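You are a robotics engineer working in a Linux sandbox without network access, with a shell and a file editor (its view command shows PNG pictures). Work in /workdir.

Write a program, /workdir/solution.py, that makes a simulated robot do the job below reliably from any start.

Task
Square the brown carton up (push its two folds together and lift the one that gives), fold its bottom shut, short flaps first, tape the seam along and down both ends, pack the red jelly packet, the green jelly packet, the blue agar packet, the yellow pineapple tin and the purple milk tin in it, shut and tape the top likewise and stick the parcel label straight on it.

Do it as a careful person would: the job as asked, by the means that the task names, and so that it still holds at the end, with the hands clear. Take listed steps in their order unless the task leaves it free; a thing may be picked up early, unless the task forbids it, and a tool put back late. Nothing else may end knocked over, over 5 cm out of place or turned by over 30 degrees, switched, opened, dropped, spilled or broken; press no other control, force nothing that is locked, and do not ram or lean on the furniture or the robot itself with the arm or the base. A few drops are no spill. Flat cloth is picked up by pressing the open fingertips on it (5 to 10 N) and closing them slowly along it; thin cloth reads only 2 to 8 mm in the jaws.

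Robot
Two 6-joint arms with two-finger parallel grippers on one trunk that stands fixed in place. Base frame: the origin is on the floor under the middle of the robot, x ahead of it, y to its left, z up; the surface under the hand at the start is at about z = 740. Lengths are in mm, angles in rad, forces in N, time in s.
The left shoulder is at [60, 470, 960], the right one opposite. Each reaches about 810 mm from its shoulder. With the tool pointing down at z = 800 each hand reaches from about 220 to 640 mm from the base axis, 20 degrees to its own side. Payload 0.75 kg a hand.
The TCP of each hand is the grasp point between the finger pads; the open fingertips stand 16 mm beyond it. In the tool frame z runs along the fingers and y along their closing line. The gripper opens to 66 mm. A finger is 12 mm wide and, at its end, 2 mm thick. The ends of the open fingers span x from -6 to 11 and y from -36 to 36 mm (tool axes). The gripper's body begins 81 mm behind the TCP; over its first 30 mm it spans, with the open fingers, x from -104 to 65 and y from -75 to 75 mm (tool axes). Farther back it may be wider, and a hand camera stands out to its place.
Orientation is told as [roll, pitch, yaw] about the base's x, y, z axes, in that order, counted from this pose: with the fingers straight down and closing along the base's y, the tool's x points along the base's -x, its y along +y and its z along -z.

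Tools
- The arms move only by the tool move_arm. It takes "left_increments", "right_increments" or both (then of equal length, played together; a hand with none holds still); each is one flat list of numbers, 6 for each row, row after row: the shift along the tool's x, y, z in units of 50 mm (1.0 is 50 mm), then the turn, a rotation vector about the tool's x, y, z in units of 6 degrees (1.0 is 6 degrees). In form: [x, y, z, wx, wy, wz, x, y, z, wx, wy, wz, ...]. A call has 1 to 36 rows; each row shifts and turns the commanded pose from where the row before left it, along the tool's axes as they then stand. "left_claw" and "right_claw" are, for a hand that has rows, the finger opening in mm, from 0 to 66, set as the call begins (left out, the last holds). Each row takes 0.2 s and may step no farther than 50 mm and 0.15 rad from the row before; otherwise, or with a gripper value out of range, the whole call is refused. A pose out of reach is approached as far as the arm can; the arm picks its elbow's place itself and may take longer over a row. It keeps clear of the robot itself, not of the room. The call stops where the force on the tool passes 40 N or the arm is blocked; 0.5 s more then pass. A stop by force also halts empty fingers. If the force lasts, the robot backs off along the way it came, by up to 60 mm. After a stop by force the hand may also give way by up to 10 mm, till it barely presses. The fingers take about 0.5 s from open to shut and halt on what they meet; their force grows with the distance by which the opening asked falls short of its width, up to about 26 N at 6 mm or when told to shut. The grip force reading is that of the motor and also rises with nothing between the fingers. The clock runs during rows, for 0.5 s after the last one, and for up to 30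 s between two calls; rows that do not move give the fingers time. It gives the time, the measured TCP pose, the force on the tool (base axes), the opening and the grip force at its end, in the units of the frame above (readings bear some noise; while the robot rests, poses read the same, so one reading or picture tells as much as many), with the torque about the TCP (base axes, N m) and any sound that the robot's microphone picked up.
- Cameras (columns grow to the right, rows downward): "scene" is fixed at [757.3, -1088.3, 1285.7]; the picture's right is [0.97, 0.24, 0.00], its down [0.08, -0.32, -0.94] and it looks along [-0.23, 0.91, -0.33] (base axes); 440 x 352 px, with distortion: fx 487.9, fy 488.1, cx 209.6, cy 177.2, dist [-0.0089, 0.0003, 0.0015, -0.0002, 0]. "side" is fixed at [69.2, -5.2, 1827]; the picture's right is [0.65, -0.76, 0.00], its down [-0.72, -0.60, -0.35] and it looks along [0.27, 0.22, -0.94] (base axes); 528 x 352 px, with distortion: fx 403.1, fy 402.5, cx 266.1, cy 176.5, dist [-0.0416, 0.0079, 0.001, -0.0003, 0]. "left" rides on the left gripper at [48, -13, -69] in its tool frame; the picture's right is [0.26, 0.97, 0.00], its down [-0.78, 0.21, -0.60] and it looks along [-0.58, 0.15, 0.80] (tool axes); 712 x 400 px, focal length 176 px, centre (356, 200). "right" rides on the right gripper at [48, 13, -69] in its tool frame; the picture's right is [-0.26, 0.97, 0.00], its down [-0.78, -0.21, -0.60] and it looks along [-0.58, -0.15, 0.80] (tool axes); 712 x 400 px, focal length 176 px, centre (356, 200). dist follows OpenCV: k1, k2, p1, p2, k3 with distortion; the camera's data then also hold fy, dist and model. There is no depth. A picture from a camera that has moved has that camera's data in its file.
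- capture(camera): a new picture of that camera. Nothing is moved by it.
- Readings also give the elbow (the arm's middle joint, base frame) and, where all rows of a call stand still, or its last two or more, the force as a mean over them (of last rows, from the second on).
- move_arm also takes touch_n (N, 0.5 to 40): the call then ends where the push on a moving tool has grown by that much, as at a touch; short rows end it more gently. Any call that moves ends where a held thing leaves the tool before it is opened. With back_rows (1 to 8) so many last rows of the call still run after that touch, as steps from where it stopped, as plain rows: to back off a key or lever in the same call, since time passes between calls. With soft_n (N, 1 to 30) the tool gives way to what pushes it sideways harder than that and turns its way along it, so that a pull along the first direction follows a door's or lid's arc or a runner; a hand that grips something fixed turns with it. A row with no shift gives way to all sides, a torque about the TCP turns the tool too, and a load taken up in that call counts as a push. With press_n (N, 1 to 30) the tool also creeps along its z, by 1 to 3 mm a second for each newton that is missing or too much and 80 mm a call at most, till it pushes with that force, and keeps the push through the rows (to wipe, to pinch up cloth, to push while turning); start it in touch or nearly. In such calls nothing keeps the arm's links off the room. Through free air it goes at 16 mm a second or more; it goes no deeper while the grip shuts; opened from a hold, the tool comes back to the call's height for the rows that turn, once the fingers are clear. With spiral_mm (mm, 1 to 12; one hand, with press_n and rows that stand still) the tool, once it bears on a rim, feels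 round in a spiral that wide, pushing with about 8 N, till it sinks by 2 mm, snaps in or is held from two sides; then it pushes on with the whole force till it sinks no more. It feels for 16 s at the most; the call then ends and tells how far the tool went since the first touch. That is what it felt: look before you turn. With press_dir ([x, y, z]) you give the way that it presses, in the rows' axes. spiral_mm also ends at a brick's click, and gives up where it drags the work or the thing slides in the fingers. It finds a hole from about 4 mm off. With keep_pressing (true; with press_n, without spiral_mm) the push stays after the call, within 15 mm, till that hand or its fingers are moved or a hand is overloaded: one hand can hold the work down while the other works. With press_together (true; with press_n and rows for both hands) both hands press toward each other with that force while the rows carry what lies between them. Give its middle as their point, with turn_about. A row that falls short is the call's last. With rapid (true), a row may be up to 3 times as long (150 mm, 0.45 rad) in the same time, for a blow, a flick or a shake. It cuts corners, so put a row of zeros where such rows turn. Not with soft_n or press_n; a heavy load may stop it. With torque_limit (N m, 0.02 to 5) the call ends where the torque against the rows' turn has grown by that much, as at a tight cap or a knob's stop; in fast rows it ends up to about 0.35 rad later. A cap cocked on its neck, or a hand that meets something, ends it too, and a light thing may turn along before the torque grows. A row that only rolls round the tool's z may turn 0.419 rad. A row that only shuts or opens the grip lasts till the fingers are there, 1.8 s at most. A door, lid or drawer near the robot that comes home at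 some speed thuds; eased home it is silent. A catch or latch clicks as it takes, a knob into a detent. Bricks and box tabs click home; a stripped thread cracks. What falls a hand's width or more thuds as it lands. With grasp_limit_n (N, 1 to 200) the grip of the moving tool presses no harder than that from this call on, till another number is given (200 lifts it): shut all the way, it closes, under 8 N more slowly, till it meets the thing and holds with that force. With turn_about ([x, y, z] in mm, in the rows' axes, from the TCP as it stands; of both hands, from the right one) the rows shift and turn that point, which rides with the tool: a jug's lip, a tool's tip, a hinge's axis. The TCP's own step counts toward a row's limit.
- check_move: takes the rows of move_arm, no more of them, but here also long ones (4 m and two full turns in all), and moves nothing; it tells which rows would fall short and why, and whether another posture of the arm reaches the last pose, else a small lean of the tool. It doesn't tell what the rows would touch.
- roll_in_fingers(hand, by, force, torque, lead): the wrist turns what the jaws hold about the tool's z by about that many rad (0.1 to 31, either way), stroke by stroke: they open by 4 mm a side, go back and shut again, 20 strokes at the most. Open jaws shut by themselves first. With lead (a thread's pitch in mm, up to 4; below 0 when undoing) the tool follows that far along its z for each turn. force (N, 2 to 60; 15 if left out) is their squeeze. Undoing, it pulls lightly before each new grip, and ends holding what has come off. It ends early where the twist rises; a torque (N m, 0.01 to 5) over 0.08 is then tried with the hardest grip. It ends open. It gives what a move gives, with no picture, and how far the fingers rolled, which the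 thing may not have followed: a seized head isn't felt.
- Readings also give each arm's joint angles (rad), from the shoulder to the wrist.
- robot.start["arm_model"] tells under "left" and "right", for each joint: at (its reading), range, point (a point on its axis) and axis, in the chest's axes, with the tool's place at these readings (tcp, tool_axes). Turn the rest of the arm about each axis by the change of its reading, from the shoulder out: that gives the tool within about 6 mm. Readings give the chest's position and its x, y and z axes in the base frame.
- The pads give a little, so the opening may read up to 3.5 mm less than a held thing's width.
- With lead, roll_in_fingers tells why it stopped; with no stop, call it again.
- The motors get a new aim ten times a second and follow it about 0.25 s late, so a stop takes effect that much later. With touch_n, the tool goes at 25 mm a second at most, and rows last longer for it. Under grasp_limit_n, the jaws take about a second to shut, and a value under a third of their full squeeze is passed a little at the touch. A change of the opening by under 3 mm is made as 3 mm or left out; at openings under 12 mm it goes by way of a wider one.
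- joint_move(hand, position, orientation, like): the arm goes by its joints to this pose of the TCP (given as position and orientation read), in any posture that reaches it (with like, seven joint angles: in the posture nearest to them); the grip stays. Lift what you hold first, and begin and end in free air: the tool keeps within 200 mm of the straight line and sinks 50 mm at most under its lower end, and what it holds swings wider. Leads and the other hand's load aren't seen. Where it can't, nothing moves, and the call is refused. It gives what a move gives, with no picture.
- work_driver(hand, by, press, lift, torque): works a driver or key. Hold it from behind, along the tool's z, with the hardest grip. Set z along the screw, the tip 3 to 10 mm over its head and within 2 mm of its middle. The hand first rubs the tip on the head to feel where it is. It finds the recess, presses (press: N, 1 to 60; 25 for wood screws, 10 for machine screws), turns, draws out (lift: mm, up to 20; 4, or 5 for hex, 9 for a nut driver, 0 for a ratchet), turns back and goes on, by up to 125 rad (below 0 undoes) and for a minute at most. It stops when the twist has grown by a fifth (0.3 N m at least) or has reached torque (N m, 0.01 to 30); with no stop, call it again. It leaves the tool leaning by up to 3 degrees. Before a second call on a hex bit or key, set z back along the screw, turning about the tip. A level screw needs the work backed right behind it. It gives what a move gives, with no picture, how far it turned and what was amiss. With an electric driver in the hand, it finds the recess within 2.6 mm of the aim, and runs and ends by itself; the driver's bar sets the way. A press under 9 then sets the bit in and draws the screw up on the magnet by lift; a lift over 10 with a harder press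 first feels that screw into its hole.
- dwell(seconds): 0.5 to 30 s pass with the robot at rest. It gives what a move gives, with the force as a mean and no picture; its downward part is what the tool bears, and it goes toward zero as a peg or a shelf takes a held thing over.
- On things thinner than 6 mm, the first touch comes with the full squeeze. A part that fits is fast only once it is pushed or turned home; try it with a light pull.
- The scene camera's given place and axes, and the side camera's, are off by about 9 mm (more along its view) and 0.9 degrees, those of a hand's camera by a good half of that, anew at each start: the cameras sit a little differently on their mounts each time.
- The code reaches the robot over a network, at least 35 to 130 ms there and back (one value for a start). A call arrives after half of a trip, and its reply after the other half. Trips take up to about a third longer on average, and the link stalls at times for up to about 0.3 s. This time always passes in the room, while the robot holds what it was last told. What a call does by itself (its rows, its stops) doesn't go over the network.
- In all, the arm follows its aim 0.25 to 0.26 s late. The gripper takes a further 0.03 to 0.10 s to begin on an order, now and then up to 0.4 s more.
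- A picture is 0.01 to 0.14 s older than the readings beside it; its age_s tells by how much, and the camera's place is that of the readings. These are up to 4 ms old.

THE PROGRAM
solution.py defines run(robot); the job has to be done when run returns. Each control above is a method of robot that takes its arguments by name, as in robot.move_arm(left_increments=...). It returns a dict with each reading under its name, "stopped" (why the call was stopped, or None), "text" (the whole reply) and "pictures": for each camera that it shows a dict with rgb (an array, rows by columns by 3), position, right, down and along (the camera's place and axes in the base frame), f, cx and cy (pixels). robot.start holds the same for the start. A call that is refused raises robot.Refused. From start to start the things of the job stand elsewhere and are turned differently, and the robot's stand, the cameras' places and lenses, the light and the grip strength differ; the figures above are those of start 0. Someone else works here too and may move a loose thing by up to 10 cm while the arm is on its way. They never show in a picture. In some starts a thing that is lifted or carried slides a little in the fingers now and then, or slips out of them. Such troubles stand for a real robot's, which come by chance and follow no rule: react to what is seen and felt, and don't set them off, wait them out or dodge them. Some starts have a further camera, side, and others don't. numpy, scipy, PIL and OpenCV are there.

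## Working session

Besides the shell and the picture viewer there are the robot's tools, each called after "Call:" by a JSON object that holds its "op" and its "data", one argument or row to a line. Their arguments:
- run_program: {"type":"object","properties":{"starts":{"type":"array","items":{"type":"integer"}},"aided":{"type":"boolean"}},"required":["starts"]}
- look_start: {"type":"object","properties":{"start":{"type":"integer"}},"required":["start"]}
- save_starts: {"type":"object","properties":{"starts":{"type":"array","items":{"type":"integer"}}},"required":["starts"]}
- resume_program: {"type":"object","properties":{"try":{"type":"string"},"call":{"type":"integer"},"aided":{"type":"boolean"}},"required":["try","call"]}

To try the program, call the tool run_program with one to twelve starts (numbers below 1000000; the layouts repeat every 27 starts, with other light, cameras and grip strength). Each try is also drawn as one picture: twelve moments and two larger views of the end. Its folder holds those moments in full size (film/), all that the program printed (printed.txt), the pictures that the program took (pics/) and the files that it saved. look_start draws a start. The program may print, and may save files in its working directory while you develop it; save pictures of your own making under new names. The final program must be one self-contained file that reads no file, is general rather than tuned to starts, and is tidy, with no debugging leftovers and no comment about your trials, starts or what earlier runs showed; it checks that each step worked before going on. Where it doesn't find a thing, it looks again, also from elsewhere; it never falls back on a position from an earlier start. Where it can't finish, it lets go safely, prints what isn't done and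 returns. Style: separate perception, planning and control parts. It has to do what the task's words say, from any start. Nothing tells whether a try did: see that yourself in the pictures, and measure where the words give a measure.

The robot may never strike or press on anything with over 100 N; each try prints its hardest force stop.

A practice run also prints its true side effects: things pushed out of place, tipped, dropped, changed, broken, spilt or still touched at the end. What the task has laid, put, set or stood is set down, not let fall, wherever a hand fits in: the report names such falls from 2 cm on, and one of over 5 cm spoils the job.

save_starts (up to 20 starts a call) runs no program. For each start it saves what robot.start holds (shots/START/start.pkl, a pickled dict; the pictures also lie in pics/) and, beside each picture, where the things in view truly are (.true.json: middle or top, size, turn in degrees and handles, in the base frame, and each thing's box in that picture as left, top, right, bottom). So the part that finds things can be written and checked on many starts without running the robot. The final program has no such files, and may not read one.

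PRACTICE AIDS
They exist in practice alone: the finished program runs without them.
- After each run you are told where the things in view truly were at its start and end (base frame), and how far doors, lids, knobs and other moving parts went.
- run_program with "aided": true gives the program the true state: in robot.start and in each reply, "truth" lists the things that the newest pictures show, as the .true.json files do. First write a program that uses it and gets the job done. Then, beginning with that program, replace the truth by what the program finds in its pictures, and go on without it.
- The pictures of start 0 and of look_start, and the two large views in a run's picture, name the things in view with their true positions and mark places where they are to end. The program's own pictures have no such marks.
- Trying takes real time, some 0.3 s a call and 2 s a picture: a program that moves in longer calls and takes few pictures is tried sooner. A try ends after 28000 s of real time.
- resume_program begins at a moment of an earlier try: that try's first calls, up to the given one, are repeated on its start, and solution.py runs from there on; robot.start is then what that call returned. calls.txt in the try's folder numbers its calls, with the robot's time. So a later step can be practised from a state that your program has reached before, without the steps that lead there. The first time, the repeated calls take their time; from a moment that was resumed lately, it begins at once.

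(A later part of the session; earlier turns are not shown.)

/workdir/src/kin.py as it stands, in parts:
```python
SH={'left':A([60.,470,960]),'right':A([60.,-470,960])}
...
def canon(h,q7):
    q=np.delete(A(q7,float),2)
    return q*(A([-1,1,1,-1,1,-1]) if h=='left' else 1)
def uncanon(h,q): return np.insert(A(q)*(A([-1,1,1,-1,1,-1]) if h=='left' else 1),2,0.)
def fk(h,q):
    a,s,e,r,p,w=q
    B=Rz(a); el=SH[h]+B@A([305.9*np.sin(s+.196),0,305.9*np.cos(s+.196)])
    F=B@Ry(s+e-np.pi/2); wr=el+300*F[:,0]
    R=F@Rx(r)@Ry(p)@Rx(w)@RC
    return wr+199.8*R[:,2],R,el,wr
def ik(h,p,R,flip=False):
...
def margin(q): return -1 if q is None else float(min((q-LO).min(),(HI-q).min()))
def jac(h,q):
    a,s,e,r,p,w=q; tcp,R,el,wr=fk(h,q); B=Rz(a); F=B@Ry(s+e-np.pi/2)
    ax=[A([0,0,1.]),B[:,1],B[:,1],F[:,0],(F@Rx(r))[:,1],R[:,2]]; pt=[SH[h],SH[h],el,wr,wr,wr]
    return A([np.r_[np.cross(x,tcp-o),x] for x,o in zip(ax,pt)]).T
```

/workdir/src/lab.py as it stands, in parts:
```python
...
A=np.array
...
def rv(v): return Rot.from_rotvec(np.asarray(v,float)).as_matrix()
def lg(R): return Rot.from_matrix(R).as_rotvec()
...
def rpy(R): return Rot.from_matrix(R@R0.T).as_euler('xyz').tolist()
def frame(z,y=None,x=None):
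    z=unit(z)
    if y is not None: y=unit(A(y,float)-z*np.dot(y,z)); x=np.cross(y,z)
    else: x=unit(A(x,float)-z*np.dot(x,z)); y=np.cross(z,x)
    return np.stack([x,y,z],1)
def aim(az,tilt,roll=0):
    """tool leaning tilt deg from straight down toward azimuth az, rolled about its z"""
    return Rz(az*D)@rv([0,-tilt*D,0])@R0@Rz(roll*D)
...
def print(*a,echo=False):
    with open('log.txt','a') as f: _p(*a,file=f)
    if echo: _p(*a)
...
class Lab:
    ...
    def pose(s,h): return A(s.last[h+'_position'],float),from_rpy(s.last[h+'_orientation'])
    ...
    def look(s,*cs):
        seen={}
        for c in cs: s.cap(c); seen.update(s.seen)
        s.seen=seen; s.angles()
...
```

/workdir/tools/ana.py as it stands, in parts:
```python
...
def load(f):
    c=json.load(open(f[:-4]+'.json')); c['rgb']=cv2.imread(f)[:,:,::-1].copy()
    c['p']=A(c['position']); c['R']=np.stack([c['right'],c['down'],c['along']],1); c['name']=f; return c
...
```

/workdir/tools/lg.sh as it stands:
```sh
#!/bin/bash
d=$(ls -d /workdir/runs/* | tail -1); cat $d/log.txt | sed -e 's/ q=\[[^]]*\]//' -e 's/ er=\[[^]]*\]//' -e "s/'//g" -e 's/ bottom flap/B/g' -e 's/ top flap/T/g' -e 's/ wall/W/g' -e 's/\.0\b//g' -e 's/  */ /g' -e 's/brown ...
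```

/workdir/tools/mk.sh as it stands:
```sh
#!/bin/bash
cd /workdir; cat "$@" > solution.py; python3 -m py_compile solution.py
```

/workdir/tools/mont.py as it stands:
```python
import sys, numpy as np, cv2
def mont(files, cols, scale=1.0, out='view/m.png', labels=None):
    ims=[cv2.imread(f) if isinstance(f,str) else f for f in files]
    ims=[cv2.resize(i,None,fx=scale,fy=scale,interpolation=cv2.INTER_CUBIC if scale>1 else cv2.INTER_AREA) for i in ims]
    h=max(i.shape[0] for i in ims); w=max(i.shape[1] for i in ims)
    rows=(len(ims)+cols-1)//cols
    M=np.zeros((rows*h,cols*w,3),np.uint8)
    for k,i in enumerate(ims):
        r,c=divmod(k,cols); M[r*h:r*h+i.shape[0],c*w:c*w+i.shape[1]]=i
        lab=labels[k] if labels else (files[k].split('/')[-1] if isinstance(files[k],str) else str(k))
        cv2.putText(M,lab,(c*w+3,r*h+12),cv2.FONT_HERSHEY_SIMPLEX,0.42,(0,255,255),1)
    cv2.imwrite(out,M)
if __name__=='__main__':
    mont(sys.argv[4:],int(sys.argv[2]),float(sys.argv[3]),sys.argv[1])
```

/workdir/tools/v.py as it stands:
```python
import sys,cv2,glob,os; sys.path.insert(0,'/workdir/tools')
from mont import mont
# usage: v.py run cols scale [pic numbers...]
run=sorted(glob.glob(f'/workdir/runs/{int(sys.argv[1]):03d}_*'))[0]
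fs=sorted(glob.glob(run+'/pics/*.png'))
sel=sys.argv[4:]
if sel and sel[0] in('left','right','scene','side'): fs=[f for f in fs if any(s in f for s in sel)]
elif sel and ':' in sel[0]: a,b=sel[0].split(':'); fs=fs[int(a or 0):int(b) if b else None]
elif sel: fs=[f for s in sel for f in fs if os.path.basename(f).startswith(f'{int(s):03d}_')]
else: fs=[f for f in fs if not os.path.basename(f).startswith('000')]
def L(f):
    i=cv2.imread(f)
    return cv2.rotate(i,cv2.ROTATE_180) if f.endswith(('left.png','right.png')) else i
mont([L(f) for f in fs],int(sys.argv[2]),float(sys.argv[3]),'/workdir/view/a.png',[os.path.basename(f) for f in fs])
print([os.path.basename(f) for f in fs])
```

```bash
cd /workdir; cat > src/lab2.py <<'EOF'
def lead(h,q,s):
    p,R,el,wr=fk(h,q); ax=jac(h,q)[3:].T; ua=np.sin(q[1]+.196); fa=np.cos(q[1]+q[2]-np.pi/2)
    gz=ax@np.cross(R[:,2],[0,0,-1.]); gx=ax@np.cross(R[:,0],[0,0,-1.])
    sag=A([0,-17.3*ua-8.9*fa-3.4*gz[1],-6.9*fa-4.9*gz[2],-6.8*gz[3]+3.4*gx[3],-4.2*gz[4]+2*gx[4],0])
    fr=A([2,6.5+13*abs(ua),7+2*gz[2],3.5,3.5,3.5])
    return (sag+fr*s)/1000
def near(h,p,R,q0):
    c=[q for q in (ik(h,p,R),ik(h,p,R,True)) if q is not None]
    if not c: return None
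    return min(c,key=lambda q:np.abs(q-q0).sum())
class Lab2(Lab):
    def __init__(s,robot):
        Lab.__init__(s,robot); s.des={h:s.pose(h) for h in SH}; s.fs={h:np.zeros(6) for h in SH}; s.q={h:s.joints(h) for h in SH}
    def joints(s,h): return canon(h,s.last[h+'_joint angles'])
    def log(s):
        with open('state.pkl','ab') as f: pickle.dump((s.n,s.cmd,dict({k:v for k,v in s.last.items() if k not in('pictures','truth')},des=s.des,fs=s.fs,q=s.q)),f)
    def show(s,tag,hs):
        r=s.last
        for h in hs:
            p,R=s.pose(h); c,C=s.des[h]
            print(f"#{s.n} {tag} {h[0]} p={np.round(p).astype(int)} e={p-c} er={lg(R@C.T)/D} F={np.round(r[h+'_force']).astype(int)} g={r[h+'_finger_gap']:.0f}/{r[h+'_finger_force']:.0f} q={np.round(s.joints(h),2).tolist()}", (r['stopped'] or '')[:90], *[f'{k}:{v}' for k,v in r.items() if 'sound' in k or 'hear' in k or 'microph' in k])
    def jm(s,h,p,R,flip=False,tag='jm'):
        q=ik(h,p,R,flip)
        if margin(q)<0: print('  !! jm unreachable',h,p,q)
        c=fk(h,q+lead(h,q,np.zeros(6)))[:2]
        try: s.last=s.r.joint_move(hand=h,position=c[0].tolist(),orientation=rpy(c[1]),like=uncanon(h,q).tolist())
        except s.r.Refused as e: print('refused',h,p,e); return None
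        s.n+=1; s.cmd[h]=c; s.des[h]=(A(p,float),R); s.q[h]=q; s.fs[h]=np.zeros(6); s.show(tag,[h]); s.log(); return s.last
    def move(s,left=None,right=None,step=25,turn=0.1,tag='',hold=0,**kw):
        ways={h:([w] if isinstance(w,tuple) else list(w)) for h,w in (('left',left),('right',right)) if w is not None}
        m=max(len(w) for w in ways.values()); ways={h:w+[w[-1]]*(m-len(w)) for h,w in ways.items()}
        cnt=np.ones(m,int)
        for h,w in ways.items():
            p,R=s.des[h]
            for i,(q,Q) in enumerate(w):
                cnt[i]=max(cnt[i],np.ceil(max(np.linalg.norm(A(q)-p)/step,np.linalg.norm(lg(R.T@Q))/turn)-1e-6)); p,R=A(q,float),Q
        P={}
        for h,w in ways.items():
            p,R=s.des[h]; j=s.q[h]; f=s.fs[h]; P[h]=[]; bad=0
            for (q,Q),n in zip(w,cnt):
                q=A(q,float); t=lg(R.T@Q)
                for k in range(1,n+1):
                    d=(p+(q-p)*k/n,R@rv(t*k/n)); j2=near(h,*d,j)
                    if margin(j2)<0 or np.abs(j2-j).max()>.6: bad+=1; c=d; print('  !! ik',h,tag,d[0],j2) if bad<2 else 0; j=j if j2 is None else j2
                    else: f=np.clip(f+(j2-j)/.004,-1,1); j=j2; c=fk(h,j+lead(h,j,f))[:2]
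                    P[h].append((c,d,j,f))
                p,R=q,Q
            P[h]+=[P[h][-1]]*hold
        N=len(P[h])
        for a in range(0,N,36):
            args=dict(kw); c0=dict(s.cmd)
            for h in ways:
                p,R=s.cmd[h]; inc=[]
                for (q,Q),*_ in P[h][a:a+36]:
                    inc+=list(R.T@(q-p)/50)+list(lg(R.T@Q)/(6*D)); p,R=q,Q
                args[h+'_increments']=[float(x) for x in inc]; s.cmd[h],s.des[h],s.q[h],s.fs[h]=P[h][a:a+36][-1]
            s.last=s.r.move_arm(**args); s.n+=1
            short=[k for k in s.last if 'out of reach' in k]
            if short: print('  !!',[l for l in s.last['text'].split('\n') if 'out of reach' in l])
            if s.last['stopped'] or short:
                s.show(tag,ways)
                for h in (ways if s.last['stopped'] else [k.split()[0] for k in short]): s.cmd[h]=s.des[h]=s.pose(h); s.q[h]=s.joints(h); s.fs[h]=np.zeros(6)
                s.log(); return s.last
        s.show(tag,ways); s.log(); return s.last
    def claw(s,h,g,n=4,**kw): return s.move(**{h:s.des[h],h+'_claw':g},hold=n-1,tag='claw',**kw)
    def by(s,h,d,**kw): return s.move(**{h:(s.des[h][0]+d,s.des[h][1])},**kw)
    def wait(s,t): s.last=s.r.dwell(seconds=t); s.n+=1; s.log()
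def resume(robot,run,n):
    f=open(sorted(__import__('glob').glob(f'/workdir/runs/{run:03d}_*'))[0]+'/state.pkl','rb'); L=Lab2(robot)
    while True:
        try: k,c,r=pickle.load(f)
        except EOFError: break
        if k<=n: L.cmd,L.des,L.fs,L.q=c,r['des'],r['fs'],r['q']; L.last=r
    L.n=n; L.log(); return L
EOF
cat > exp/e2.py <<'EOF'
def run(robot):
    L=Lab2(robot)
    yaw=-96.; O=A([440,-13,740.]); U=A([np.cos(yaw*D),np.sin(yaw*D),0]); W=A([0,0,1.]); V=np.cross(W,U)
    P=lambda u,v,w: O+u*U+v*V+w*W
    RL=aim(yaw,15); RR=aim(yaw+180,10)
    L.jm('left',P(-130,0,160),RL); L.jm('right',P(272,0,160),RR)
    L.move(left=(P(-128,0,40),RL),right=(P(270,0,40),RR),left_claw=56,right_claw=56)
    L.move(left=(P(-128,0,19),RL),right=(P(270,0,21),RR),step=8)
    L.move(left=(P(-114,0,19),RL),right=(P(254,0,21),RR),step=4)
    L.look('left','right')
    for th in (6,12,20,35,50):
        t=th*D; c=150*np.cos(t); s=150*np.sin(t)
        L.move(left=(P(-114,0,19),aim(yaw,15+max(0,th-20))),right=(P(105+c-4,0,19+s),aim(yaw+180,10+th*.5)),step=6,tag=f'th{th}')
        L.look('scene')
    for th in (70,90,105):
        t=th*D; c=140*np.cos(t); s=140*np.sin(t)
        L.move(left=(P(-118,0,19),aim(yaw,50)),right=(P(105+c+12,0,s+15),aim(yaw+180,45)),step=8,tag=f'th{th}')
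        L.look('scene','side')
    L.move(right=(P(180,0,160),aim(yaw+180,45)),step=5)
    L.look('scene','side')
    L.wait(5)
    L.look('scene','side')
EOF
tools/mk.sh src/lab.py src/kin.py src/lab2.py exp/e2.py
```

```text
(no output)
```

Call:
{"op": "run_program", "data": {
  "starts": [7],
  "aided": true
}}

```text
start 7: the program ran to its end; ended at 34 s after 32 calls; force stops 0; side effects: pc green is still touched; picture: runs/008_start7/film.png
truly, at the start (base frame, mm): brown carton middle [440.0, -13.0, 742.0], turned -96.0 degrees; red jelly packet middle [299.0, 198.0, 755.0], turned -99.0 degrees; brown carton inside top [401.0, -9.0, 818.0], turned -96.0 degrees; green jelly packet middle [414.0, 221.0, 755.0], turned -92.0 degrees; blue agar packet middle [407.0, 323.0, 752.0], turned -88.0 degrees; yellow pineapple tin middle [320.0, 332.0, 758.0], turned -97.0 degrees; purple milk tin middle [369.0, -496.0, 757.0], turned -90.0 degrees; parcel label middle [583.0, 287.0, 815.0], turned -105.0 degrees; brown carton back bottom flap middle [341.0, -153.0, 751.0], turned to 0.0 degrees (shut 90.0, open 0.0); brown carton front bottom flap middle [357.0, -4.0, 742.0], turned to 0.0 degrees (shut 90.0, open 0.0); brown carton left bottom flap middle [364.0, 26.0, 748.0], turned to 0.0 degrees (shut 90.0, open 0.0); brown carton back wall middle [425.0, -162.0, 751.0], turned to 178.0 degrees (shut 90.0, open 0.0); brown carton right bottom flap middle [342.0, -183.0, 744.0], turned to -0.0 degrees (shut 90.0, open 0.0); brown carton left wall middle [444.0, 17.0, 748.0], turned to 2.0 degrees (shut 90.0, open 0.0); brown carton right wall middle [421.0, -192.0, 744.0], turned to 2.0 degrees (shut 90.0, open 0.0); brown carton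 back top flap middle [508.0, -171.0, 751.0], turned to 0.0 degrees (shut 90.0, open 0.0)
truly, at the end (base frame, mm): brown carton middle [440.0, -13.0, 742.0], turned -96.0 degrees; red jelly packet middle [299.0, 198.0, 755.0], turned -99.0 degrees; brown carton inside top [401.0, -9.0, 818.0], turned -96.0 degrees; green jelly packet middle [414.0, 221.0, 755.0], turned -92.0 degrees; blue agar packet middle [407.0, 323.0, 752.0], turned -88.0 degrees; yellow pineapple tin middle [320.0, 332.0, 758.0], turned -97.0 degrees; purple milk tin middle [369.0, -496.0, 757.0], turned -90.0 degrees; parcel label middle [583.0, 287.0, 815.0], turned -105.0 degrees; brown carton left wall middle [443.0, 17.0, 748.0], turned to 2.0 degrees (shut 90.0, open 0.0); brown carton left top flap middle [523.0, 10.0, 748.0], turned to 0.0 degrees (shut 90.0, open 0.0); brown carton left bottom flap middle [364.0, 25.0, 748.0], turned to 0.0 degrees (shut 90.0, open 0.0); brown carton front top flap middle [524.0, -21.0, 742.0], turned to 0.0 degrees (shut 90.0, open 0.0); brown carton front bottom flap middle [357.0, -4.0, 742.0], turned to 0.0 degrees (shut 90.0, open 0.0); brown carton back wall middle [426.0, -162.0, 751.0], turned to 178.0 degrees (shut 90.0, open 0.0); brown carton right wall middle [423.0, -192.0, 744.0], turned to 2.0 degrees (shut 90.0, open 0.0); brown carton back bottom flap middle [343.0, -154.0, 751.0], turned to 0.0 degrees (shut 90.0, open 0.0)
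truly, parts that move: brown carton back bottom flap turns from 90 (shut) to 0 (open) degrees: 0 at the start, 0 to 0 on the way, 0 at the end; brown carton front bottom flap turns from 90 (shut) to 0 (open) degrees: 0 at the start, 0 to 0 on the way, 0 at the end; brown carton left bottom flap turns from 90 (shut) to 0 (open) degrees: 0 at the start, 0 to 0 on the way, 0 at the end; brown carton back wall turns from 90 (shut) to 0 (open) degrees: 178 at the start, 178 to 178 on the way, 178 at the end; brown carton right bottom flap turns from 90 (shut) to 0 (open) degrees: -0 at the start, -0 to -0 on the way, -0 at the end; brown carton left wall turns from 90 (shut) to 0 (open) degrees: 2 at the start, 2 to 2 on the way, 2 at the end; brown carton right wall turns from 90 (shut) to 0 (open) degrees: 2 at the start, 2 to 2 on the way, 2 at the end; brown carton back top flap turns from 90 (shut) to 0 (open) degrees: 0 at the start, 0 to 0 on the way, 0 at the end
```

```bash
cd /workdir; tools/lg.sh; python3 tools/v.py 8 4 0.8 scene
```

```text
#1 jm l p=[451 116 905] e=[-2.4 0.1 5.2] F=[-8 5 1] g=66/0 
#2 jm r p=[ 412 -283 897] e=[ 0.4 0.6 -3.2] F=[ 8 4 -1] g=66/0 
#3 l p=[453 116 780] e=[-0.2 1.2 0. ] F=[ 2 -2 2] g=56/0 
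#3 r p=[ 410 -283 779] e=[-2.3 -1.3 -1. ] F=[1 0 3] g=56/0 
#4 l p=[454 115 759] e=[0.6 0.6 0.2] F=[ 2 -1 4] g=56/0 
#4 r p=[ 410 -282 760] e=[-2.2 -0.3 -0.7] F=[1 0 3] g=56/0 
#5 l p=[452 103 758] e=[ 0.6 2.2 -1.2] F=[-8 8 2] g=56/0 
#5 r p=[ 414 -268 760] e=[ 0.2 -2.4 -1. ] F=[-6 -4 2] g=56/0 
 {backW: 178, leftB: 0, leftT: 0, leftW: 2, rightB: -0, rightT: -0, rightW: 2} [(C, [440, -8, 742], -95, 0), (G, [460, -365, 769], 10, 0)]
#8 th6 l p=[453 103 758] e=[ 1. 2.6 -1.3] F=[-8 7 2] g=56/0 
#8 th6 r p=[ 413 -262 775] e=[-0.5 0.3 0.4] F=[ 6 3 -4] g=56/0 
 {backW: 178, leftB: 0, leftT: 0, leftW: 2, rightB: -0, rightT: -0, rightW: 2} [(C, [440, -7, 742], -95, 0), (G, [460, -365, 769], 10, 0)]
#10 th12 l p=[453 103 758] e=[ 1.1 2.4 -1.3] F=[-6 6 2] g=56/0 
#10 th12 r p=[ 414 -259 791] e=[ 0.4 -0. 0.9] F=[ 6 3 -5] g=56/0 
 {backW: 178, leftB: 0, leftT: 0, leftW: 2, rightB: -0, rightT: -0, rightW: 2} [(C, [440, -7, 742], -95, 0), (G, [460, -365, 769], 10, 0)]
#12 th20 l p=[453 103 758] e=[ 1.2 2.4 -1.3] F=[-7 6 2] g=56/0 
#12 th20 r p=[ 415 -254 811] e=[0.2 0.1 0.3] F=[ 6 3 -5] g=56/0 
 {backW: 178, leftB: 0, leftT: 0, leftW: 2, rightB: -0, rightT: -0, rightW: 2} [(C, [440, -8, 742], -95, 0), (G, [460, -365, 769], 10, 0)]
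#14 th35 l p=[452 100 760] e=[ 0.4 -0.7 1.5] F=[10 -6 -5] g=56/0 
#14 th35 r p=[ 415 -236 844] e=[-1.8 -0.7 -0.6] F=[ 2 1 -5] g=56/0 
 {backW: 178, frontT: 0, leftB: 0, leftT: 0, leftW: 2, rightB: -0, rightT: -0, rightW: 2} [(C, [440, -12, 742], -95, 0)]
#16 th50 l p=[452 101 758] e=[-0.2 0.6 -0.9] F=[ 1 -2 3] g=56/0 
#16 th50 r p=[ 420 -210 875] e=[ 1. -0.6 1.1] F=[ 1 0 -5] g=56/0 
 {backW: 178, frontB: 0, frontT: 0, leftB: 0, leftT: 0, leftW: 2, rightB: -0, rightW: 2} [(C, [440, -12, 742], -96, 0)]
#18 th70 l p=[452 104 759] e=[-0.7 -0.8 0.1] F=[ 1 -2 5] g=56/0 
#18 th70 r p=[ 424 -179 886] e=[ 1.3 -1.7 -0.3] F=[-6 -1 1] g=56/0 
 {backB: 0, backW: 178, frontB: 0, frontT: 0, leftB: 0, leftT: 0, leftW: 2, rightW: 2} [(C, [440, -13, 742], -96, 0)]
#21 th90 l p=[452 104 759] e=[-0.5 -0.7 0.4] F=[ 1 -1 5] g=56/0 
#21 th90 r p=[ 429 -130 896] e=[ 1.2 -0.5 0.9] F=[-6 -4 1] g=56/0 
 {backB: 0, backW: 178, frontB: 0, frontT: 0, leftB: 0, leftT: 0, leftW: 2, rightW: 2} [(C, [440, -13, 742], -96, 0)]
#24 th105 l p=[452 104 759] e=[-0.4 -0.7 0.4] F=[ 1 -1 6] g=56/0 
#24 th105 r p=[432 -94 891] e=[ 0.3 -0.4 0.4] F=[-6 -4 1] g=56/0 
 {backB: 0, backW: 178, frontB: 0, frontT: 0, leftB: 0, leftT: 0, leftW: 2, rightW: 2} [(C, [440, -13, 742], -96, 0)]
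#27 r p=[ 422 -192 900] e=[ 1.2 -0.5 0. ] F=[ 7 3 -4] g=56/0 
 {backB: 0, backW: 178, frontB: 0, frontT: 0, leftB: 0, leftT: 0, leftW: 2, rightW: 2} [(C, [440, -13, 742], -96, 0)]
 {backB: 0, backW: 178, frontB: 0, frontT: 0, leftB: 0, leftT: 0, leftW: 2, rightW: 2} [(C, [440, -13, 742], -96, 0)]
['000_scene.png', '010_scene.png', '012_scene.png', '014_scene.png', '016_scene.png', '018_scene.png', '020_scene.png', '023_scene.png', '026_scene.png', '029_scene.png', '033_scene.png']
```

View /workdir/view/a.png

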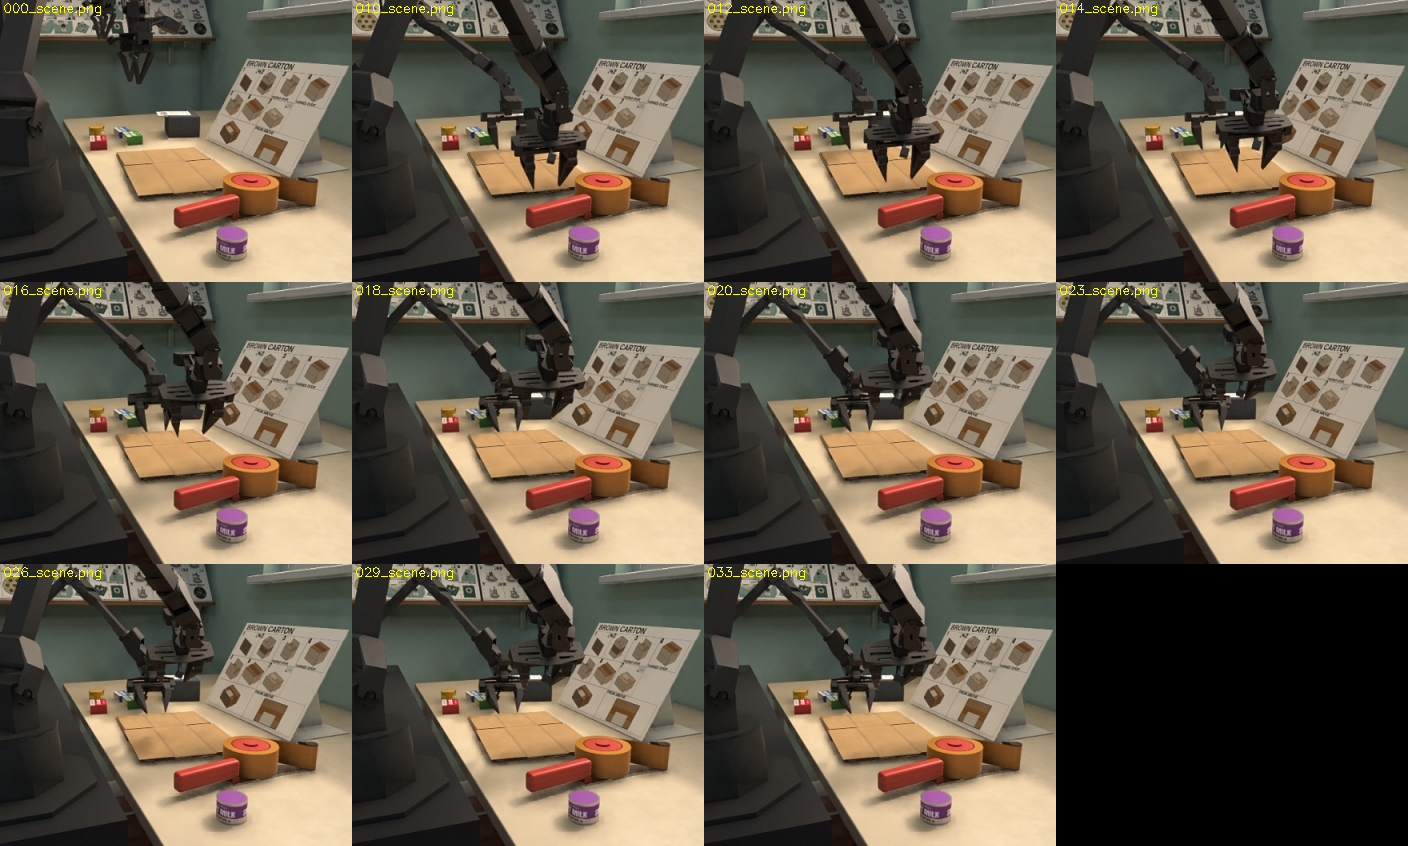

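```bash
cd /workdir; cat > exp/e2.py <<'EOF'
def run(robot):
    L=resume(robot,8,5)
    yaw=-96.; O=A([440,-13,740.]); U=A([np.cos(yaw*D),np.sin(yaw*D),0]); W=A([0,0,1.]); V=np.cross(W,U)
    P=lambda u,v,w: O+u*U+v*V+w*W
    RL=aim(yaw,15); RR=aim(yaw+180,10)
    for d in (3,6,9):
        L.move(left=(P(-114+d,0,19),RL),right=(P(254-d,0,21),RR),step=4)
    L.look('left','right')
    for th in (6,12,20,35,50):
        t=th*D; c=150*np.cos(t); s=150*np.sin(t)
        L.move(left=(P(-105,0,19),aim(yaw,15+max(0,th-20))),right=(P(105+c-12,0,19+s),aim(yaw+180,10+th*.5)),step=6,tag=f'th{th}')
        L.look('scene')
    for th in (70,90,105):
        t=th*D; c=140*np.cos(t); s=140*np.sin(t)
        L.move(left=(P(-118,0,19),aim(yaw,45)),right=(P(105+c+5,0,s+15),aim(yaw+180,45)),step=8,tag=f'th{th}')
        L.look('scene')
    L.move(right=(P(180,0,160),aim(yaw+180,45)),step=5)
    L.look('scene','side')
    L.wait(5)
    L.look('scene','side')
EOF
tools/mk.sh src/lab.py src/kin.py src/lab2.py exp/e2.py
```

```text
(no output)
```

Call:
{"op": "resume_program", "data": {
  "try": "008_start7",
  "call": 5,
  "aided": true
}}

```text
start 7: the program ran to its end; ended at 37 s after 27 calls; force stops 0; side effects: pc carton right is still touched; picture: runs/009_start7/film.png
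truly, at the start (base frame, mm): brown carton middle [440.0, -13.0, 742.0], turned -96.0 degrees; red jelly packet middle [299.0, 198.0, 755.0], turned -99.0 degrees; brown carton inside top [401.0, -9.0, 818.0], turned -96.0 degrees; green jelly packet middle [414.0, 221.0, 755.0], turned -92.0 degrees; blue agar packet middle [407.0, 323.0, 752.0], turned -88.0 degrees; yellow pineapple tin middle [320.0, 332.0, 758.0], turned -97.0 degrees; purple milk tin middle [369.0, -496.0, 757.0], turned -90.0 degrees; parcel label middle [583.0, 287.0, 815.0], turned -105.0 degrees; brown carton back bottom flap middle [341.0, -153.0, 751.0], turned to 0.0 degrees (shut 90.0, open 0.0); brown carton front bottom flap middle [357.0, -4.0, 742.0], turned to 0.0 degrees (shut 90.0, open 0.0); brown carton left bottom flap middle [364.0, 26.0, 748.0], turned to 0.0 degrees (shut 90.0, open 0.0); brown carton back wall middle [425.0, -162.0, 751.0], turned to 178.0 degrees (shut 90.0, open 0.0); brown carton right bottom flap middle [342.0, -183.0, 744.0], turned to -0.0 degrees (shut 90.0, open 0.0); brown carton left wall middle [444.0, 17.0, 748.0], turned to 2.0 degrees (shut 90.0, open 0.0); brown carton right wall middle [421.0, -192.0, 744.0], turned to 2.0 degrees (shut 90.0, open 0.0); brown carton back top flap middle [508.0, -171.0, 751.0], turned to 0.0 degrees (shut 90.0, open 0.0)
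truly, at the end (base frame, mm): brown carton middle [441.0, -2.0, 776.0], turned -95.0 degrees; red jelly packet middle [299.0, 198.0, 755.0], turned -99.0 degrees; brown carton inside top [404.0, 27.0, 849.0], turned -95.0 degrees; green jelly packet middle [414.0, 221.0, 755.0], turned -92.0 degrees; blue agar packet middle [407.0, 323.0, 752.0], turned -88.0 degrees; yellow pineapple tin middle [320.0, 332.0, 758.0], turned -97.0 degrees; purple milk tin middle [369.0, -496.0, 757.0], turned -90.0 degrees; parcel label middle [583.0, 287.0, 815.0], turned -105.0 degrees; brown carton right wall middle [429.0, -150.0, 869.0], turned to 30.7 degrees (shut 90.0, open 0.0); brown carton left wall middle [446.0, 51.0, 802.0], turned to 30.7 degrees (shut 90.0, open 0.0); brown carton right bottom flap middle [349.0, -143.0, 869.0], turned to 0.1 degrees (shut 90.0, open 0.0); brown carton back wall middle [433.0, -97.0, 895.0], turned to 149.3 degrees (shut 90.0, open 0.0); brown carton right top flap middle [508.0, -157.0, 869.0], turned to -0.0 degrees (shut 90.0, open 0.0); brown carton left top flap middle [526.0, 44.0, 802.0], turned to 0.0 degrees (shut 90.0, open 0.0); brown carton left bottom flap middle [366.0, 58.0, 802.0], turned to 0.0 degrees (shut 90.0, open 0.0); brown carton back bottom flap middle [350.0, -90.0, 895.0], turned to 0.0 degrees (shut 90.0, open 0.0)
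truly, parts that move: brown carton back bottom flap turns from 90 (shut) to 0 (open) degrees: 0 at the start, 0 to 0 on the way, 0 at the end; brown carton front bottom flap turns from 90 (shut) to 0 (open) degrees: 0 at the start, 0 to 0 on the way, 0 at the end; brown carton left bottom flap turns from 90 (shut) to 0 (open) degrees: 0 at the start, 0 to 0 on the way, 0 at the end; brown carton back wall turns from 90 (shut) to 0 (open) degrees: 178 at the start, 112.5 to 178 on the way, 149.3 at the end; brown carton right bottom flap turns from 90 (shut) to 0 (open) degrees: -0 at the start, -0 to 0.1 on the way, 0.1 at the end; brown carton left wall turns from 90 (shut) to 0 (open) degrees: 2 at the start, 2 to 67.5 on the way, 30.7 at the end; brown carton right wall turns from 90 (shut) to 0 (open) degrees: 2 at the start, 2 to 67.5 on the way, 30.7 at the end; brown carton back top flap turns from 90 (shut) to 0 (open) degrees: 0 at the start, 0 to 0 on the way, 0 at the end
```

```bash
cd /workdir; tools/lg.sh; python3 tools/v.py 9 4 0.8 scene
```

```text
#6 l p=[454 103 758] e=[ 2.4 5.2 -1.2] F=[-10 10 4] g=56/0 
#6 r p=[ 415 -268 760] e=[ 1. -5.1 -1.3] F=[-7 -7 3] g=56/0 
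#7 l p=[456 103 758] e=[ 4.6 8.2 -1.4] F=[-9 11 3] g=56/0 
#7 r p=[ 416 -267 760] e=[ 2.1 -7.7 -1.3] F=[-7 -8 4] g=56/0 
#8 l p=[458 103 758] e=[ 7.2 11.7 -1.4] F=[-9 13 5] g=56/0 
#8 r p=[ 418 -267 760] e=[ 3.3 -10.4 -1.1] F=[-8 -9 4] g=56/0 
 {backW: 178, leftB: 0, leftT: 0, leftW: 2, rightB: -0, rightT: -0, rightW: 2} [(C, [445, -7, 742], -95, 0), (G, [460, -365, 769], 10, 0)]
#11 th6 l p=[460 104 758] e=[ 8.5 12.4 -1.5] F=[-8 13 4] g=56/0 
#11 th6 r p=[ 419 -266 773] e=[ 3.9 -11.6 -1.5] F=[ 6 -2 -6] g=56/0 
 {backW: 178, leftB: 0, leftT: 0, leftW: 2, rightB: -0, rightT: -0, rightW: 2} [(C, [446, -6, 746], -95, 2), (G, [460, -365, 769], 10, 0)]
#13 th12 l p=[460 105 758] e=[ 9. 13.2 -1.4] F=[-7 12 5] g=56/0 
#13 th12 r p=[ 420 -265 788] e=[ 4.8 -13.3 -2.3] F=[ 7 -4 -4] g=56/0 
 {backW: 178, leftB: 0, leftT: 0, leftW: 2, rightB: -0, rightT: -0, rightW: 2} [(C, [447, -5, 750], -95, 5), (G, [460, -365, 769], 10, 0)]
#15 th20 l p=[461 106 757] e=[10.3 14.4 -1.6] F=[-6 12 5] g=56/1 
#15 th20 r p=[ 422 -261 809] e=[ 6.5 -15.6 -1.3] F=[ 7 -5 -3] g=56/0 
 {backW: 178, leftB: 0, leftT: 0, leftW: 2, rightB: -0, rightT: -0, rightW: 2} [(C, [448, -3, 756], -95, 8), (G, [460, -365, 769], 10, 0)]
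#17 th35 l p=[468 114 758] e=[17. 22.9 -0.6] F=[ 7 5 -5] g=56/0 
#17 th35 r p=[ 425 -250 842] e=[ 7.9 -22.4 -3.1] F=[ 1 -10 -3] g=56/0 
 {backW: 178, frontT: 0.1, leftB: 0, leftT: 0, leftW: 2, rightB: -0, rightT: -0, rightW: 2} [(C, [455, 4, 769], -96, 13)]
#19 th50 l p=[479 127 757] e=[27.8 35.8 -2.1] F=[ 2 15 9] g=56/0 
#19 th50 r p=[ 438 -233 876] e=[ 17.5 -31.2 1.8] F=[ -3 -19 3] g=56/0 
 {backW: 177.9, frontT: 0.1, leftB: 0, leftT: 0, leftW: 2, rightB: -0, rightT: -0, rightW: 2} [(C, [466, 15, 781], -96, 19)]
#21 th70 l p=[463 118 756] e=[10.3 13.4 -2.5] F=[ 8 -1 -9] g=56/0 
#21 th70 r p=[ 432 -178 890] e=[ 8.1 -7.9 3.2] F=[-4 -6 4] g=56/1 
 {backW: 112.5, frontT: 1.3, leftB: 0, leftT: 0, leftW: 67.5, rightB: -0, rightT: -0, rightW: 67.5} [(C, [450, 1, 745], -95, 2)]
#23 th90 l p=[454 109 758] e=[ 2.1 4.4 -1.2] F=[ 8 -4 -9] g=56/0 
#23 th90 r p=[ 431 -126 895] e=[ 2.7 -3.1 0. ] F=[-6 -5 1] g=56/0 
 {backB: -0, backW: 141.9, leftB: 0, leftT: 0, leftW: 38.1, rightB: 0.1, rightT: -0, rightW: 38.1} [(C, [444, 1, 796], -95, 27)]
#25 th105 l p=[457 112 758] e=[ 4.8 7.8 -0.8] F=[ 6 0 -7] g=56/0 
#25 th105 r p=[440 -93 891] e=[ 7.4 -6.2 1.1] F=[-5 -8 3] g=56/0 
 {backB: 0, backW: 149.7, leftB: 0, leftT: 0, leftW: 30.3, rightB: 0.1, rightT: -0, rightW: 30.3} [(C, [448, 12, 809], -94, 35)]
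#27 r p=[ 422 -193 900] e=[ 0.9 -0.7 0.1] F=[ 8 4 -4] g=56/0 
 {backB: 0, backW: 149.3, leftB: 0, leftT: 0, leftW: 30.7, rightB: 0.1, rightT: -0, rightW: 30.7} [(C, [442, -3, 777], -95, 20)]
 {backB: 0, backW: 149.3, leftB: 0, leftT: 0, leftW: 30.7, rightB: 0.1, rightT: -0, rightW: 30.7} [(C, [441, -2, 776], -95, 19)]
['014_scene.png', '016_scene.png', '018_scene.png', '020_scene.png', '022_scene.png', '024_scene.png', '026_scene.png', '028_scene.png', '031_scene.png', '035_scene.png']
```

View /workdir/view/a.png

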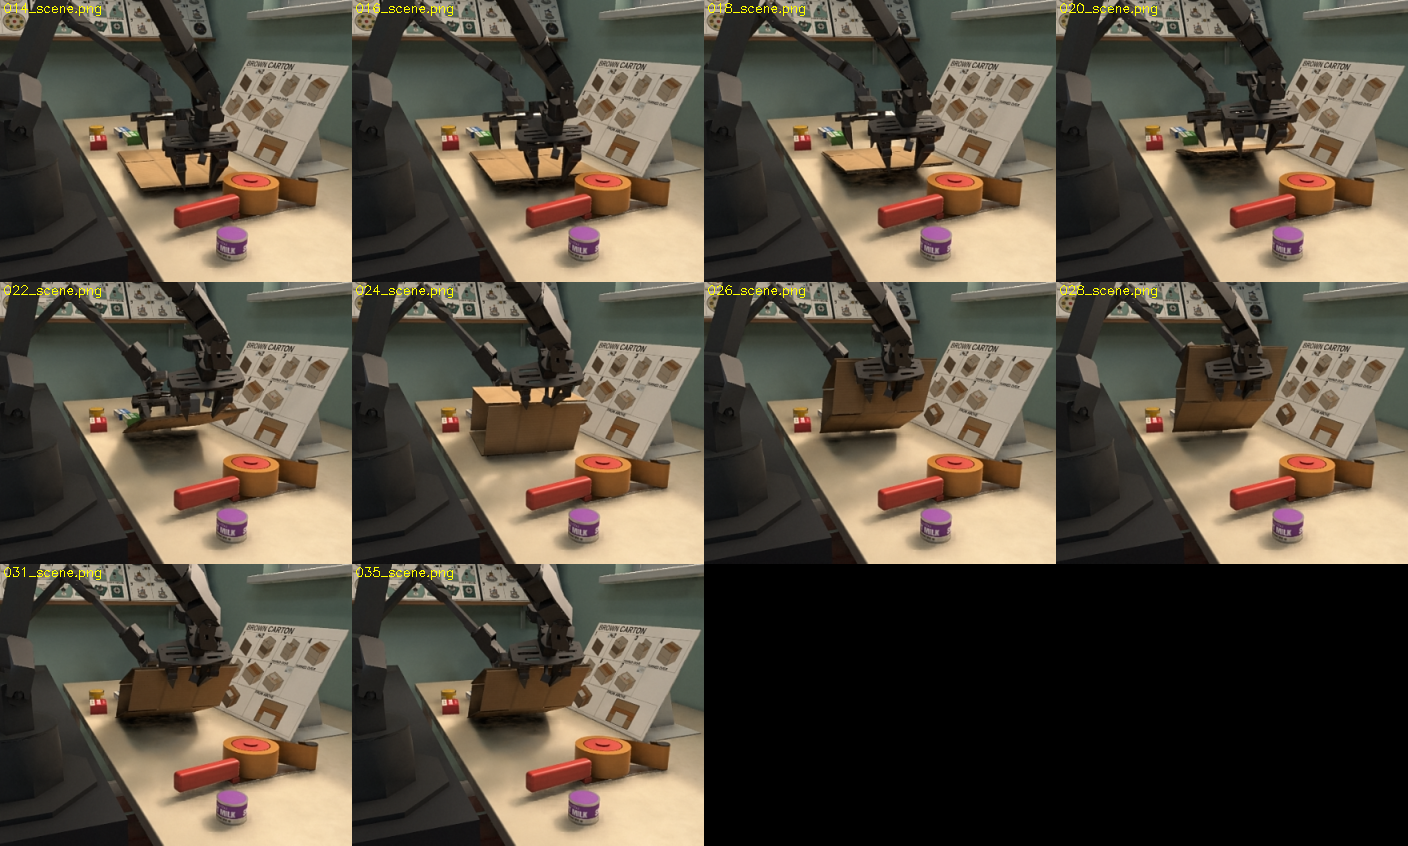

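```bash
cd /workdir; cat > exp/e3.py <<'EOF'
yaw=-96.; O=A([440,-13,740.]); U=A([np.cos(yaw*D),np.sin(yaw*D),0]); W=A([0,0,1.]); V=np.cross(W,U)
P=lambda u,v,w: O+u*U+v*V+w*W
G=40
def rtool(t): return frame(-np.sin(t*D)*U-np.cos(t*D)*W,x=-V)
def ramp(u,w,t,v=-10):
    R=rtool(t); n=np.cos(t*D)*U-np.sin(t*D)*W
    return (P(u,v,w)-8*R[:,2]-G/2*n,R)
def notch(th,t,r=150,v=-10,du=0):
    c,s=np.cos(th*D),np.sin(th*D); b=G*np.sin(t*D)/s; a=G*np.cos(t*D)+b*c; R=rtool(t)
    return (P(105+du+r*c+2-a/2-b*c/2,v,4+r*s-b*s/2)-16*R[:,2],R)
def run(robot):
    L=Lab2(robot)
    RL=aim(yaw,15)
    L.jm('left',P(-130,-10,160),RL); L.jm('right',*ramp(272,160,20))
    L.move(left=(P(-128,-10,40),RL),right=ramp(270,30,20),left_claw=56,right_claw=G)
    L.move(left=(P(-128,-10,19),RL),right=ramp(270,9,20),step=8)
    L.move(left=(P(-104,-10,19),RL),right=ramp(240,9,20),step=4)
    L.look('scene')
    L.move(left=(P(-104,-10,19),aim(yaw,35)),right=[ramp(-105+345*np.cos(a*D),9+345*np.sin(a*D),20+a) for a in(5,10,15,20)],step=8)
    L.look('scene')
    for u in (205,190,175):
        L.move(left=(P(-104,-10,19),aim(yaw,35)),right=ramp(u,130,42),step=4); L.look('scene')
    L.move(left=(P(-118,-10,19),aim(yaw,42)),right=notch(70,45,146),step=4); L.look('scene')
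    L.move(left=(P(-124,-10,19),aim(yaw,45)),right=notch(85,45,146),step=4); L.look('scene')
    L.move(left=[(P(-160,-10,40),aim(yaw,45)),(P(-260,-10,160),aim(yaw,45))]); L.look('scene')
    for top in (100,115,130):
        L.move(right=[notch(a,45-(a-90)*.35,144) for a in range(85,top+1,5)],step=5); L.look('scene')
        L.move(right=[notch(a,45-(a-90)*.35,150) for a in range(top,84,-5)],step=8); L.look('scene')
    L.by('right',30*U+40*W); L.look('scene','side')
    L.wait(10); L.look('scene','side')
EOF
tools/mk.sh src/lab.py src/kin.py src/lab2.py exp/e3.py
cat > tools/lg.sh <<'EOF'
#!/bin/bash
d=$(ls -d /workdir/runs/* | tail -1); cat $d/log.txt | sed -e 's/ q=\[[^]]*\]//' -e 's/ er=\[[^]]*\]//' -e "s/'//g" -e 's/ bottom flap/B/g' -e 's/ top flap/T/g' -e 's/ wall/W/g' -e 's/\.0\b//g' -e 's/  */ /g' -e 's/brown carton/C/g' -e 's/red tape gun/G/' -e 's/[a-z]*[BT]: -\?0\(\.[0-9]\)\?\(, \|}\)//g' -e 's/backW: [0-9.]*, \(.*\(leftW\|rightW\)\)/\1/' -e 's/leftW: [0-9.]*, \(.*rightW\)/\1/'
EOF
```

```text
(no output)
```

Call:
{"op": "run_program", "data": {
  "starts": [7],
  "aided": true
}}

```text
start 7: the program ran to its end; ended at 59 s after 38 calls; force stops 0; side effects: pc carton right is still touched; picture: runs/010_start7/film.png
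truly, at the start (base frame, mm): brown carton middle [440.0, -13.0, 742.0], turned -96.0 degrees; red jelly packet middle [299.0, 198.0, 755.0], turned -99.0 degrees; brown carton inside top [401.0, -9.0, 818.0], turned -96.0 degrees; green jelly packet middle [414.0, 221.0, 755.0], turned -92.0 degrees; blue agar packet middle [407.0, 323.0, 752.0], turned -88.0 degrees; yellow pineapple tin middle [320.0, 332.0, 758.0], turned -97.0 degrees; purple milk tin middle [369.0, -496.0, 757.0], turned -90.0 degrees; parcel label middle [583.0, 287.0, 815.0], turned -105.0 degrees; brown carton back bottom flap middle [341.0, -153.0, 751.0], turned to 0.0 degrees (shut 90.0, open 0.0); brown carton front bottom flap middle [357.0, -4.0, 742.0], turned to 0.0 degrees (shut 90.0, open 0.0); brown carton left bottom flap middle [364.0, 26.0, 748.0], turned to 0.0 degrees (shut 90.0, open 0.0); brown carton back wall middle [425.0, -162.0, 751.0], turned to 178.0 degrees (shut 90.0, open 0.0); brown carton right bottom flap middle [342.0, -183.0, 744.0], turned to -0.0 degrees (shut 90.0, open 0.0); brown carton left wall middle [444.0, 17.0, 748.0], turned to 2.0 degrees (shut 90.0, open 0.0); brown carton right wall middle [421.0, -192.0, 744.0], turned to 2.0 degrees (shut 90.0, open 0.0); brown carton back top flap middle [508.0, -171.0, 751.0], turned to 0.0 degrees (shut 90.0, open 0.0)
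truly, at the end (base frame, mm): brown carton middle [435.0, 131.0, 790.0], turned -93.0 degrees; red jelly packet middle [281.0, 259.0, 755.0], turned -58.0 degrees; brown carton inside top [397.0, 168.0, 858.0], turned -93.0 degrees; green jelly packet middle [418.0, 277.0, 755.0], turned -92.0 degrees; blue agar packet middle [409.0, 350.0, 752.0], turned -92.0 degrees; yellow pineapple tin middle [320.0, 332.0, 758.0], turned -97.0 degrees; purple milk tin middle [369.0, -496.0, 757.0], turned -90.0 degrees; parcel label middle [583.0, 287.0, 815.0], turned -105.0 degrees; brown carton right wall middle [426.0, -28.0, 876.0], turned to 2.0 degrees (shut 90.0, open 0.0); brown carton back wall middle [428.0, 2.0, 868.0], turned to 178.0 degrees (shut 90.0, open 0.0); brown carton right top flap middle [506.0, -32.0, 876.0], turned to -0.0 degrees (shut 90.0, open 0.0); brown carton right bottom flap middle [346.0, -23.0, 876.0], turned to -0.0 degrees (shut 90.0, open 0.0); brown carton back top flap middle [511.0, -2.0, 868.0], turned to 0.0 degrees (shut 90.0, open 0.0); brown carton back bottom flap middle [344.0, 7.0, 868.0], turned to 0.0 degrees (shut 90.0, open 0.0); brown carton left wall middle [436.0, 160.0, 782.0], turned to 2.0 degrees (shut 90.0, open 0.0); brown carton left top flap middle [516.0, 156.0, 782.0], turned to 0.3 degrees (shut 90.0, open 0.0)
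truly, parts that move: brown carton back bottom flap turns from 90 (shut) to 0 (open) degrees: 0 at the start, 0 to 0 on the way, 0 at the end; brown carton front bottom flap turns from 90 (shut) to 0 (open) degrees: 0 at the start, 0 to 0 on the way, 0 at the end; brown carton left bottom flap turns from 90 (shut) to 0 (open) degrees: 0 at the start, 0 to 0 on the way, 0 at the end; brown carton back wall turns from 90 (shut) to 0 (open) degrees: 178 at the start, 177.9 to 178 on the way, 178 at the end; brown carton right bottom flap turns from 90 (shut) to 0 (open) degrees: -0 at the start, -0 to -0 on the way, -0 at the end; brown carton left wall turns from 90 (shut) to 0 (open) degrees: 2 at the start, 2 to 2.1 on the way, 2 at the end; brown carton right wall turns from 90 (shut) to 0 (open) degrees: 2 at the start, 2 to 2.1 on the way, 2 at the end; brown carton back top flap turns from 90 (shut) to 0 (open) degrees: 0 at the start, 0 to 0 on the way, 0 at the end
```

```bash
cd /workdir; tools/lg.sh; python3 tools/v.py 10 6 0.62 scene
```

```text
#1 jm l p=[441 118 905] e=[-3. 0.2 4.8] F=[-8 5 0] g=66/0 
#2 jm r p=[ 404 -266 912] e=[ 1. 0.5 -2.8] F=[ 8 3 -1] g=66/0 
#3 l p=[443 116 779] e=[-0.4 0.7 -0.6] F=[ 2 -1 2] g=56/0 
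#3 r p=[ 402 -266 783] e=[-1.3 -1. -1.2] F=[ 1 -1 4] g=40/0 
#4 l p=[443 116 758] e=[-0.7 1. -1.2] F=[-4 3 4] g=56/0 
#4 r p=[ 402 -265 763] e=[-1.9 -0.2 0. ] F=[1 0 6] g=40/0 
#5 l p=[444 99 757] e=[ 2.8 7.8 -1.6] F=[-11 12 5] g=56/0 
#5 r p=[ 412 -249 763] e=[ 4.9 -13.9 -0.6] F=[-13 -13 15] g=41/3 
 {rightW: 2} [(C, [442, -12, 742], -96, 0)]
#7 l p=[444 97 759] e=[3.3 5.1 0.1] F=[ 4 -1 0] g=56/0 
#7 r p=[ 407 -222 885] e=[-1.3 -2. -1.4] F=[ 2 0 -3] g=40/0 
 {rightW: 2.1} [(C, [428, -12, 784], -94, 21)]
#9 l p=[444 96 759] e=[3.1 4.9 0.1] F=[ 3 0 -1] g=56/0 
#9 r p=[ 411 -209 890] e=[ 1.4 -2.4 0.2] F=[-6 -3 1] g=40/0 
 {rightW: 2.1} [(C, [428, -11, 786], -94, 23)]
#11 l p=[443 95 759] e=[1.9 3.9 0. ] F=[2 0 0] g=56/0 
#11 r p=[ 412 -192 889] e=[ 0.5 -0.8 -0.7] F=[-5 -2 1] g=40/1 
 {rightW: 2.1} [(C, [428, -9, 786], -95, 25)]
#13 l p=[443 95 759] e=[1.9 3.9 0.1] F=[ 1 -1 0] g=56/0 
#13 r p=[ 414 -178 889] e=[ 1.3 -1.1 -0. ] F=[-5 -4 1] g=40/0 
 {rightW: 2.1} [(C, [428, -7, 789], -95, 27)]
#15 l p=[444 105 762] e=[ 1.6 -0.8 2.9] F=[ 2 -2 2] g=56/0 
#15 r p=[ 417 -157 879] e=[ 2.3 -1.6 0.8] F=[-4 -3 1] g=40/0 
 {rightW: 2.1} [(C, [428, 5, 788], -95, 26)]
#17 l p=[449 115 760] e=[5.7 3.4 1.4] F=[2 1 7] g=56/0 
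#17 r p=[ 428 -136 887] e=[ 9.7 -10.6 0.6] F=[ -6 -10 4] g=40/0 
 {rightW: 2.1} [(C, [435, 15, 792], -95, 29)]
#19 l p=[456 247 898] e=[-0.7 0.5 -2.1] F=[ 1 -1 -6] g=56/0 
 {rightW: 2.1} [(C, [430, 28, 791], -95, 28)]
#21 r p=[425 -96 884] e=[ 3.3 -1.7 -0.3] F=[-7 -5 1] g=40/0 
 {rightW: 2.1} [(C, [432, 62, 791], -94, 28)]
#23 r p=[ 418 -127 889] e=[-0.1 0.1 -1.2] F=[ 6 5 -4] g=40/1 
 {rightW: 2.1} [(C, [431, 58, 785], -94, 25)]
#25 r p=[427 -64 875] e=[ 2.6 -1.6 -0.4] F=[-6 -5 0] g=40/0 
 {rightW: 2.1} [(C, [438, 113, 787], -92, 26)]
#27 r p=[ 418 -127 889] e=[ 0. -0.4 -1. ] F=[ 6 5 -5] g=40/0 
 {rightW: 2.1} [(C, [435, 102, 777], -93, 20)]
#29 r p=[442 -51 864] e=[ 14.7 -16. 6.8] F=[-16 -26 13] g=45/19 
 {rightW: 2} [(C, [443, 137, 783], -91, 23)]
#31 r p=[427 -52 876] e=[ 9. 75.1 -13.4] F=[-4 -4 -1] g=40/0 stopped in row 6 (right hand): the held thing left the tool; the commanded pose is now the
 {rightW: 2} [(C, [436, 137, 785], -93, 24)]
#33 r p=[426 -80 926] e=[2.3 1.5 9.7] F=[ 6 6 -3] g=40/1 
 {rightW: 2} [(C, [435, 131, 790], -93, 27)]
 {rightW: 2} [(C, [435, 131, 790], -93, 28)]
['000_scene.png', '007_scene.png', '009_scene.png', '011_scene.png', '013_scene.png', '015_scene.png', '017_scene.png', '019_scene.png', '021_scene.png', '023_scene.png', '025_scene.png', '027_scene.png', '029_scene.png', '032_scene.png', '034_scene.png', '036_scene.png', '040_scene.png']
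```

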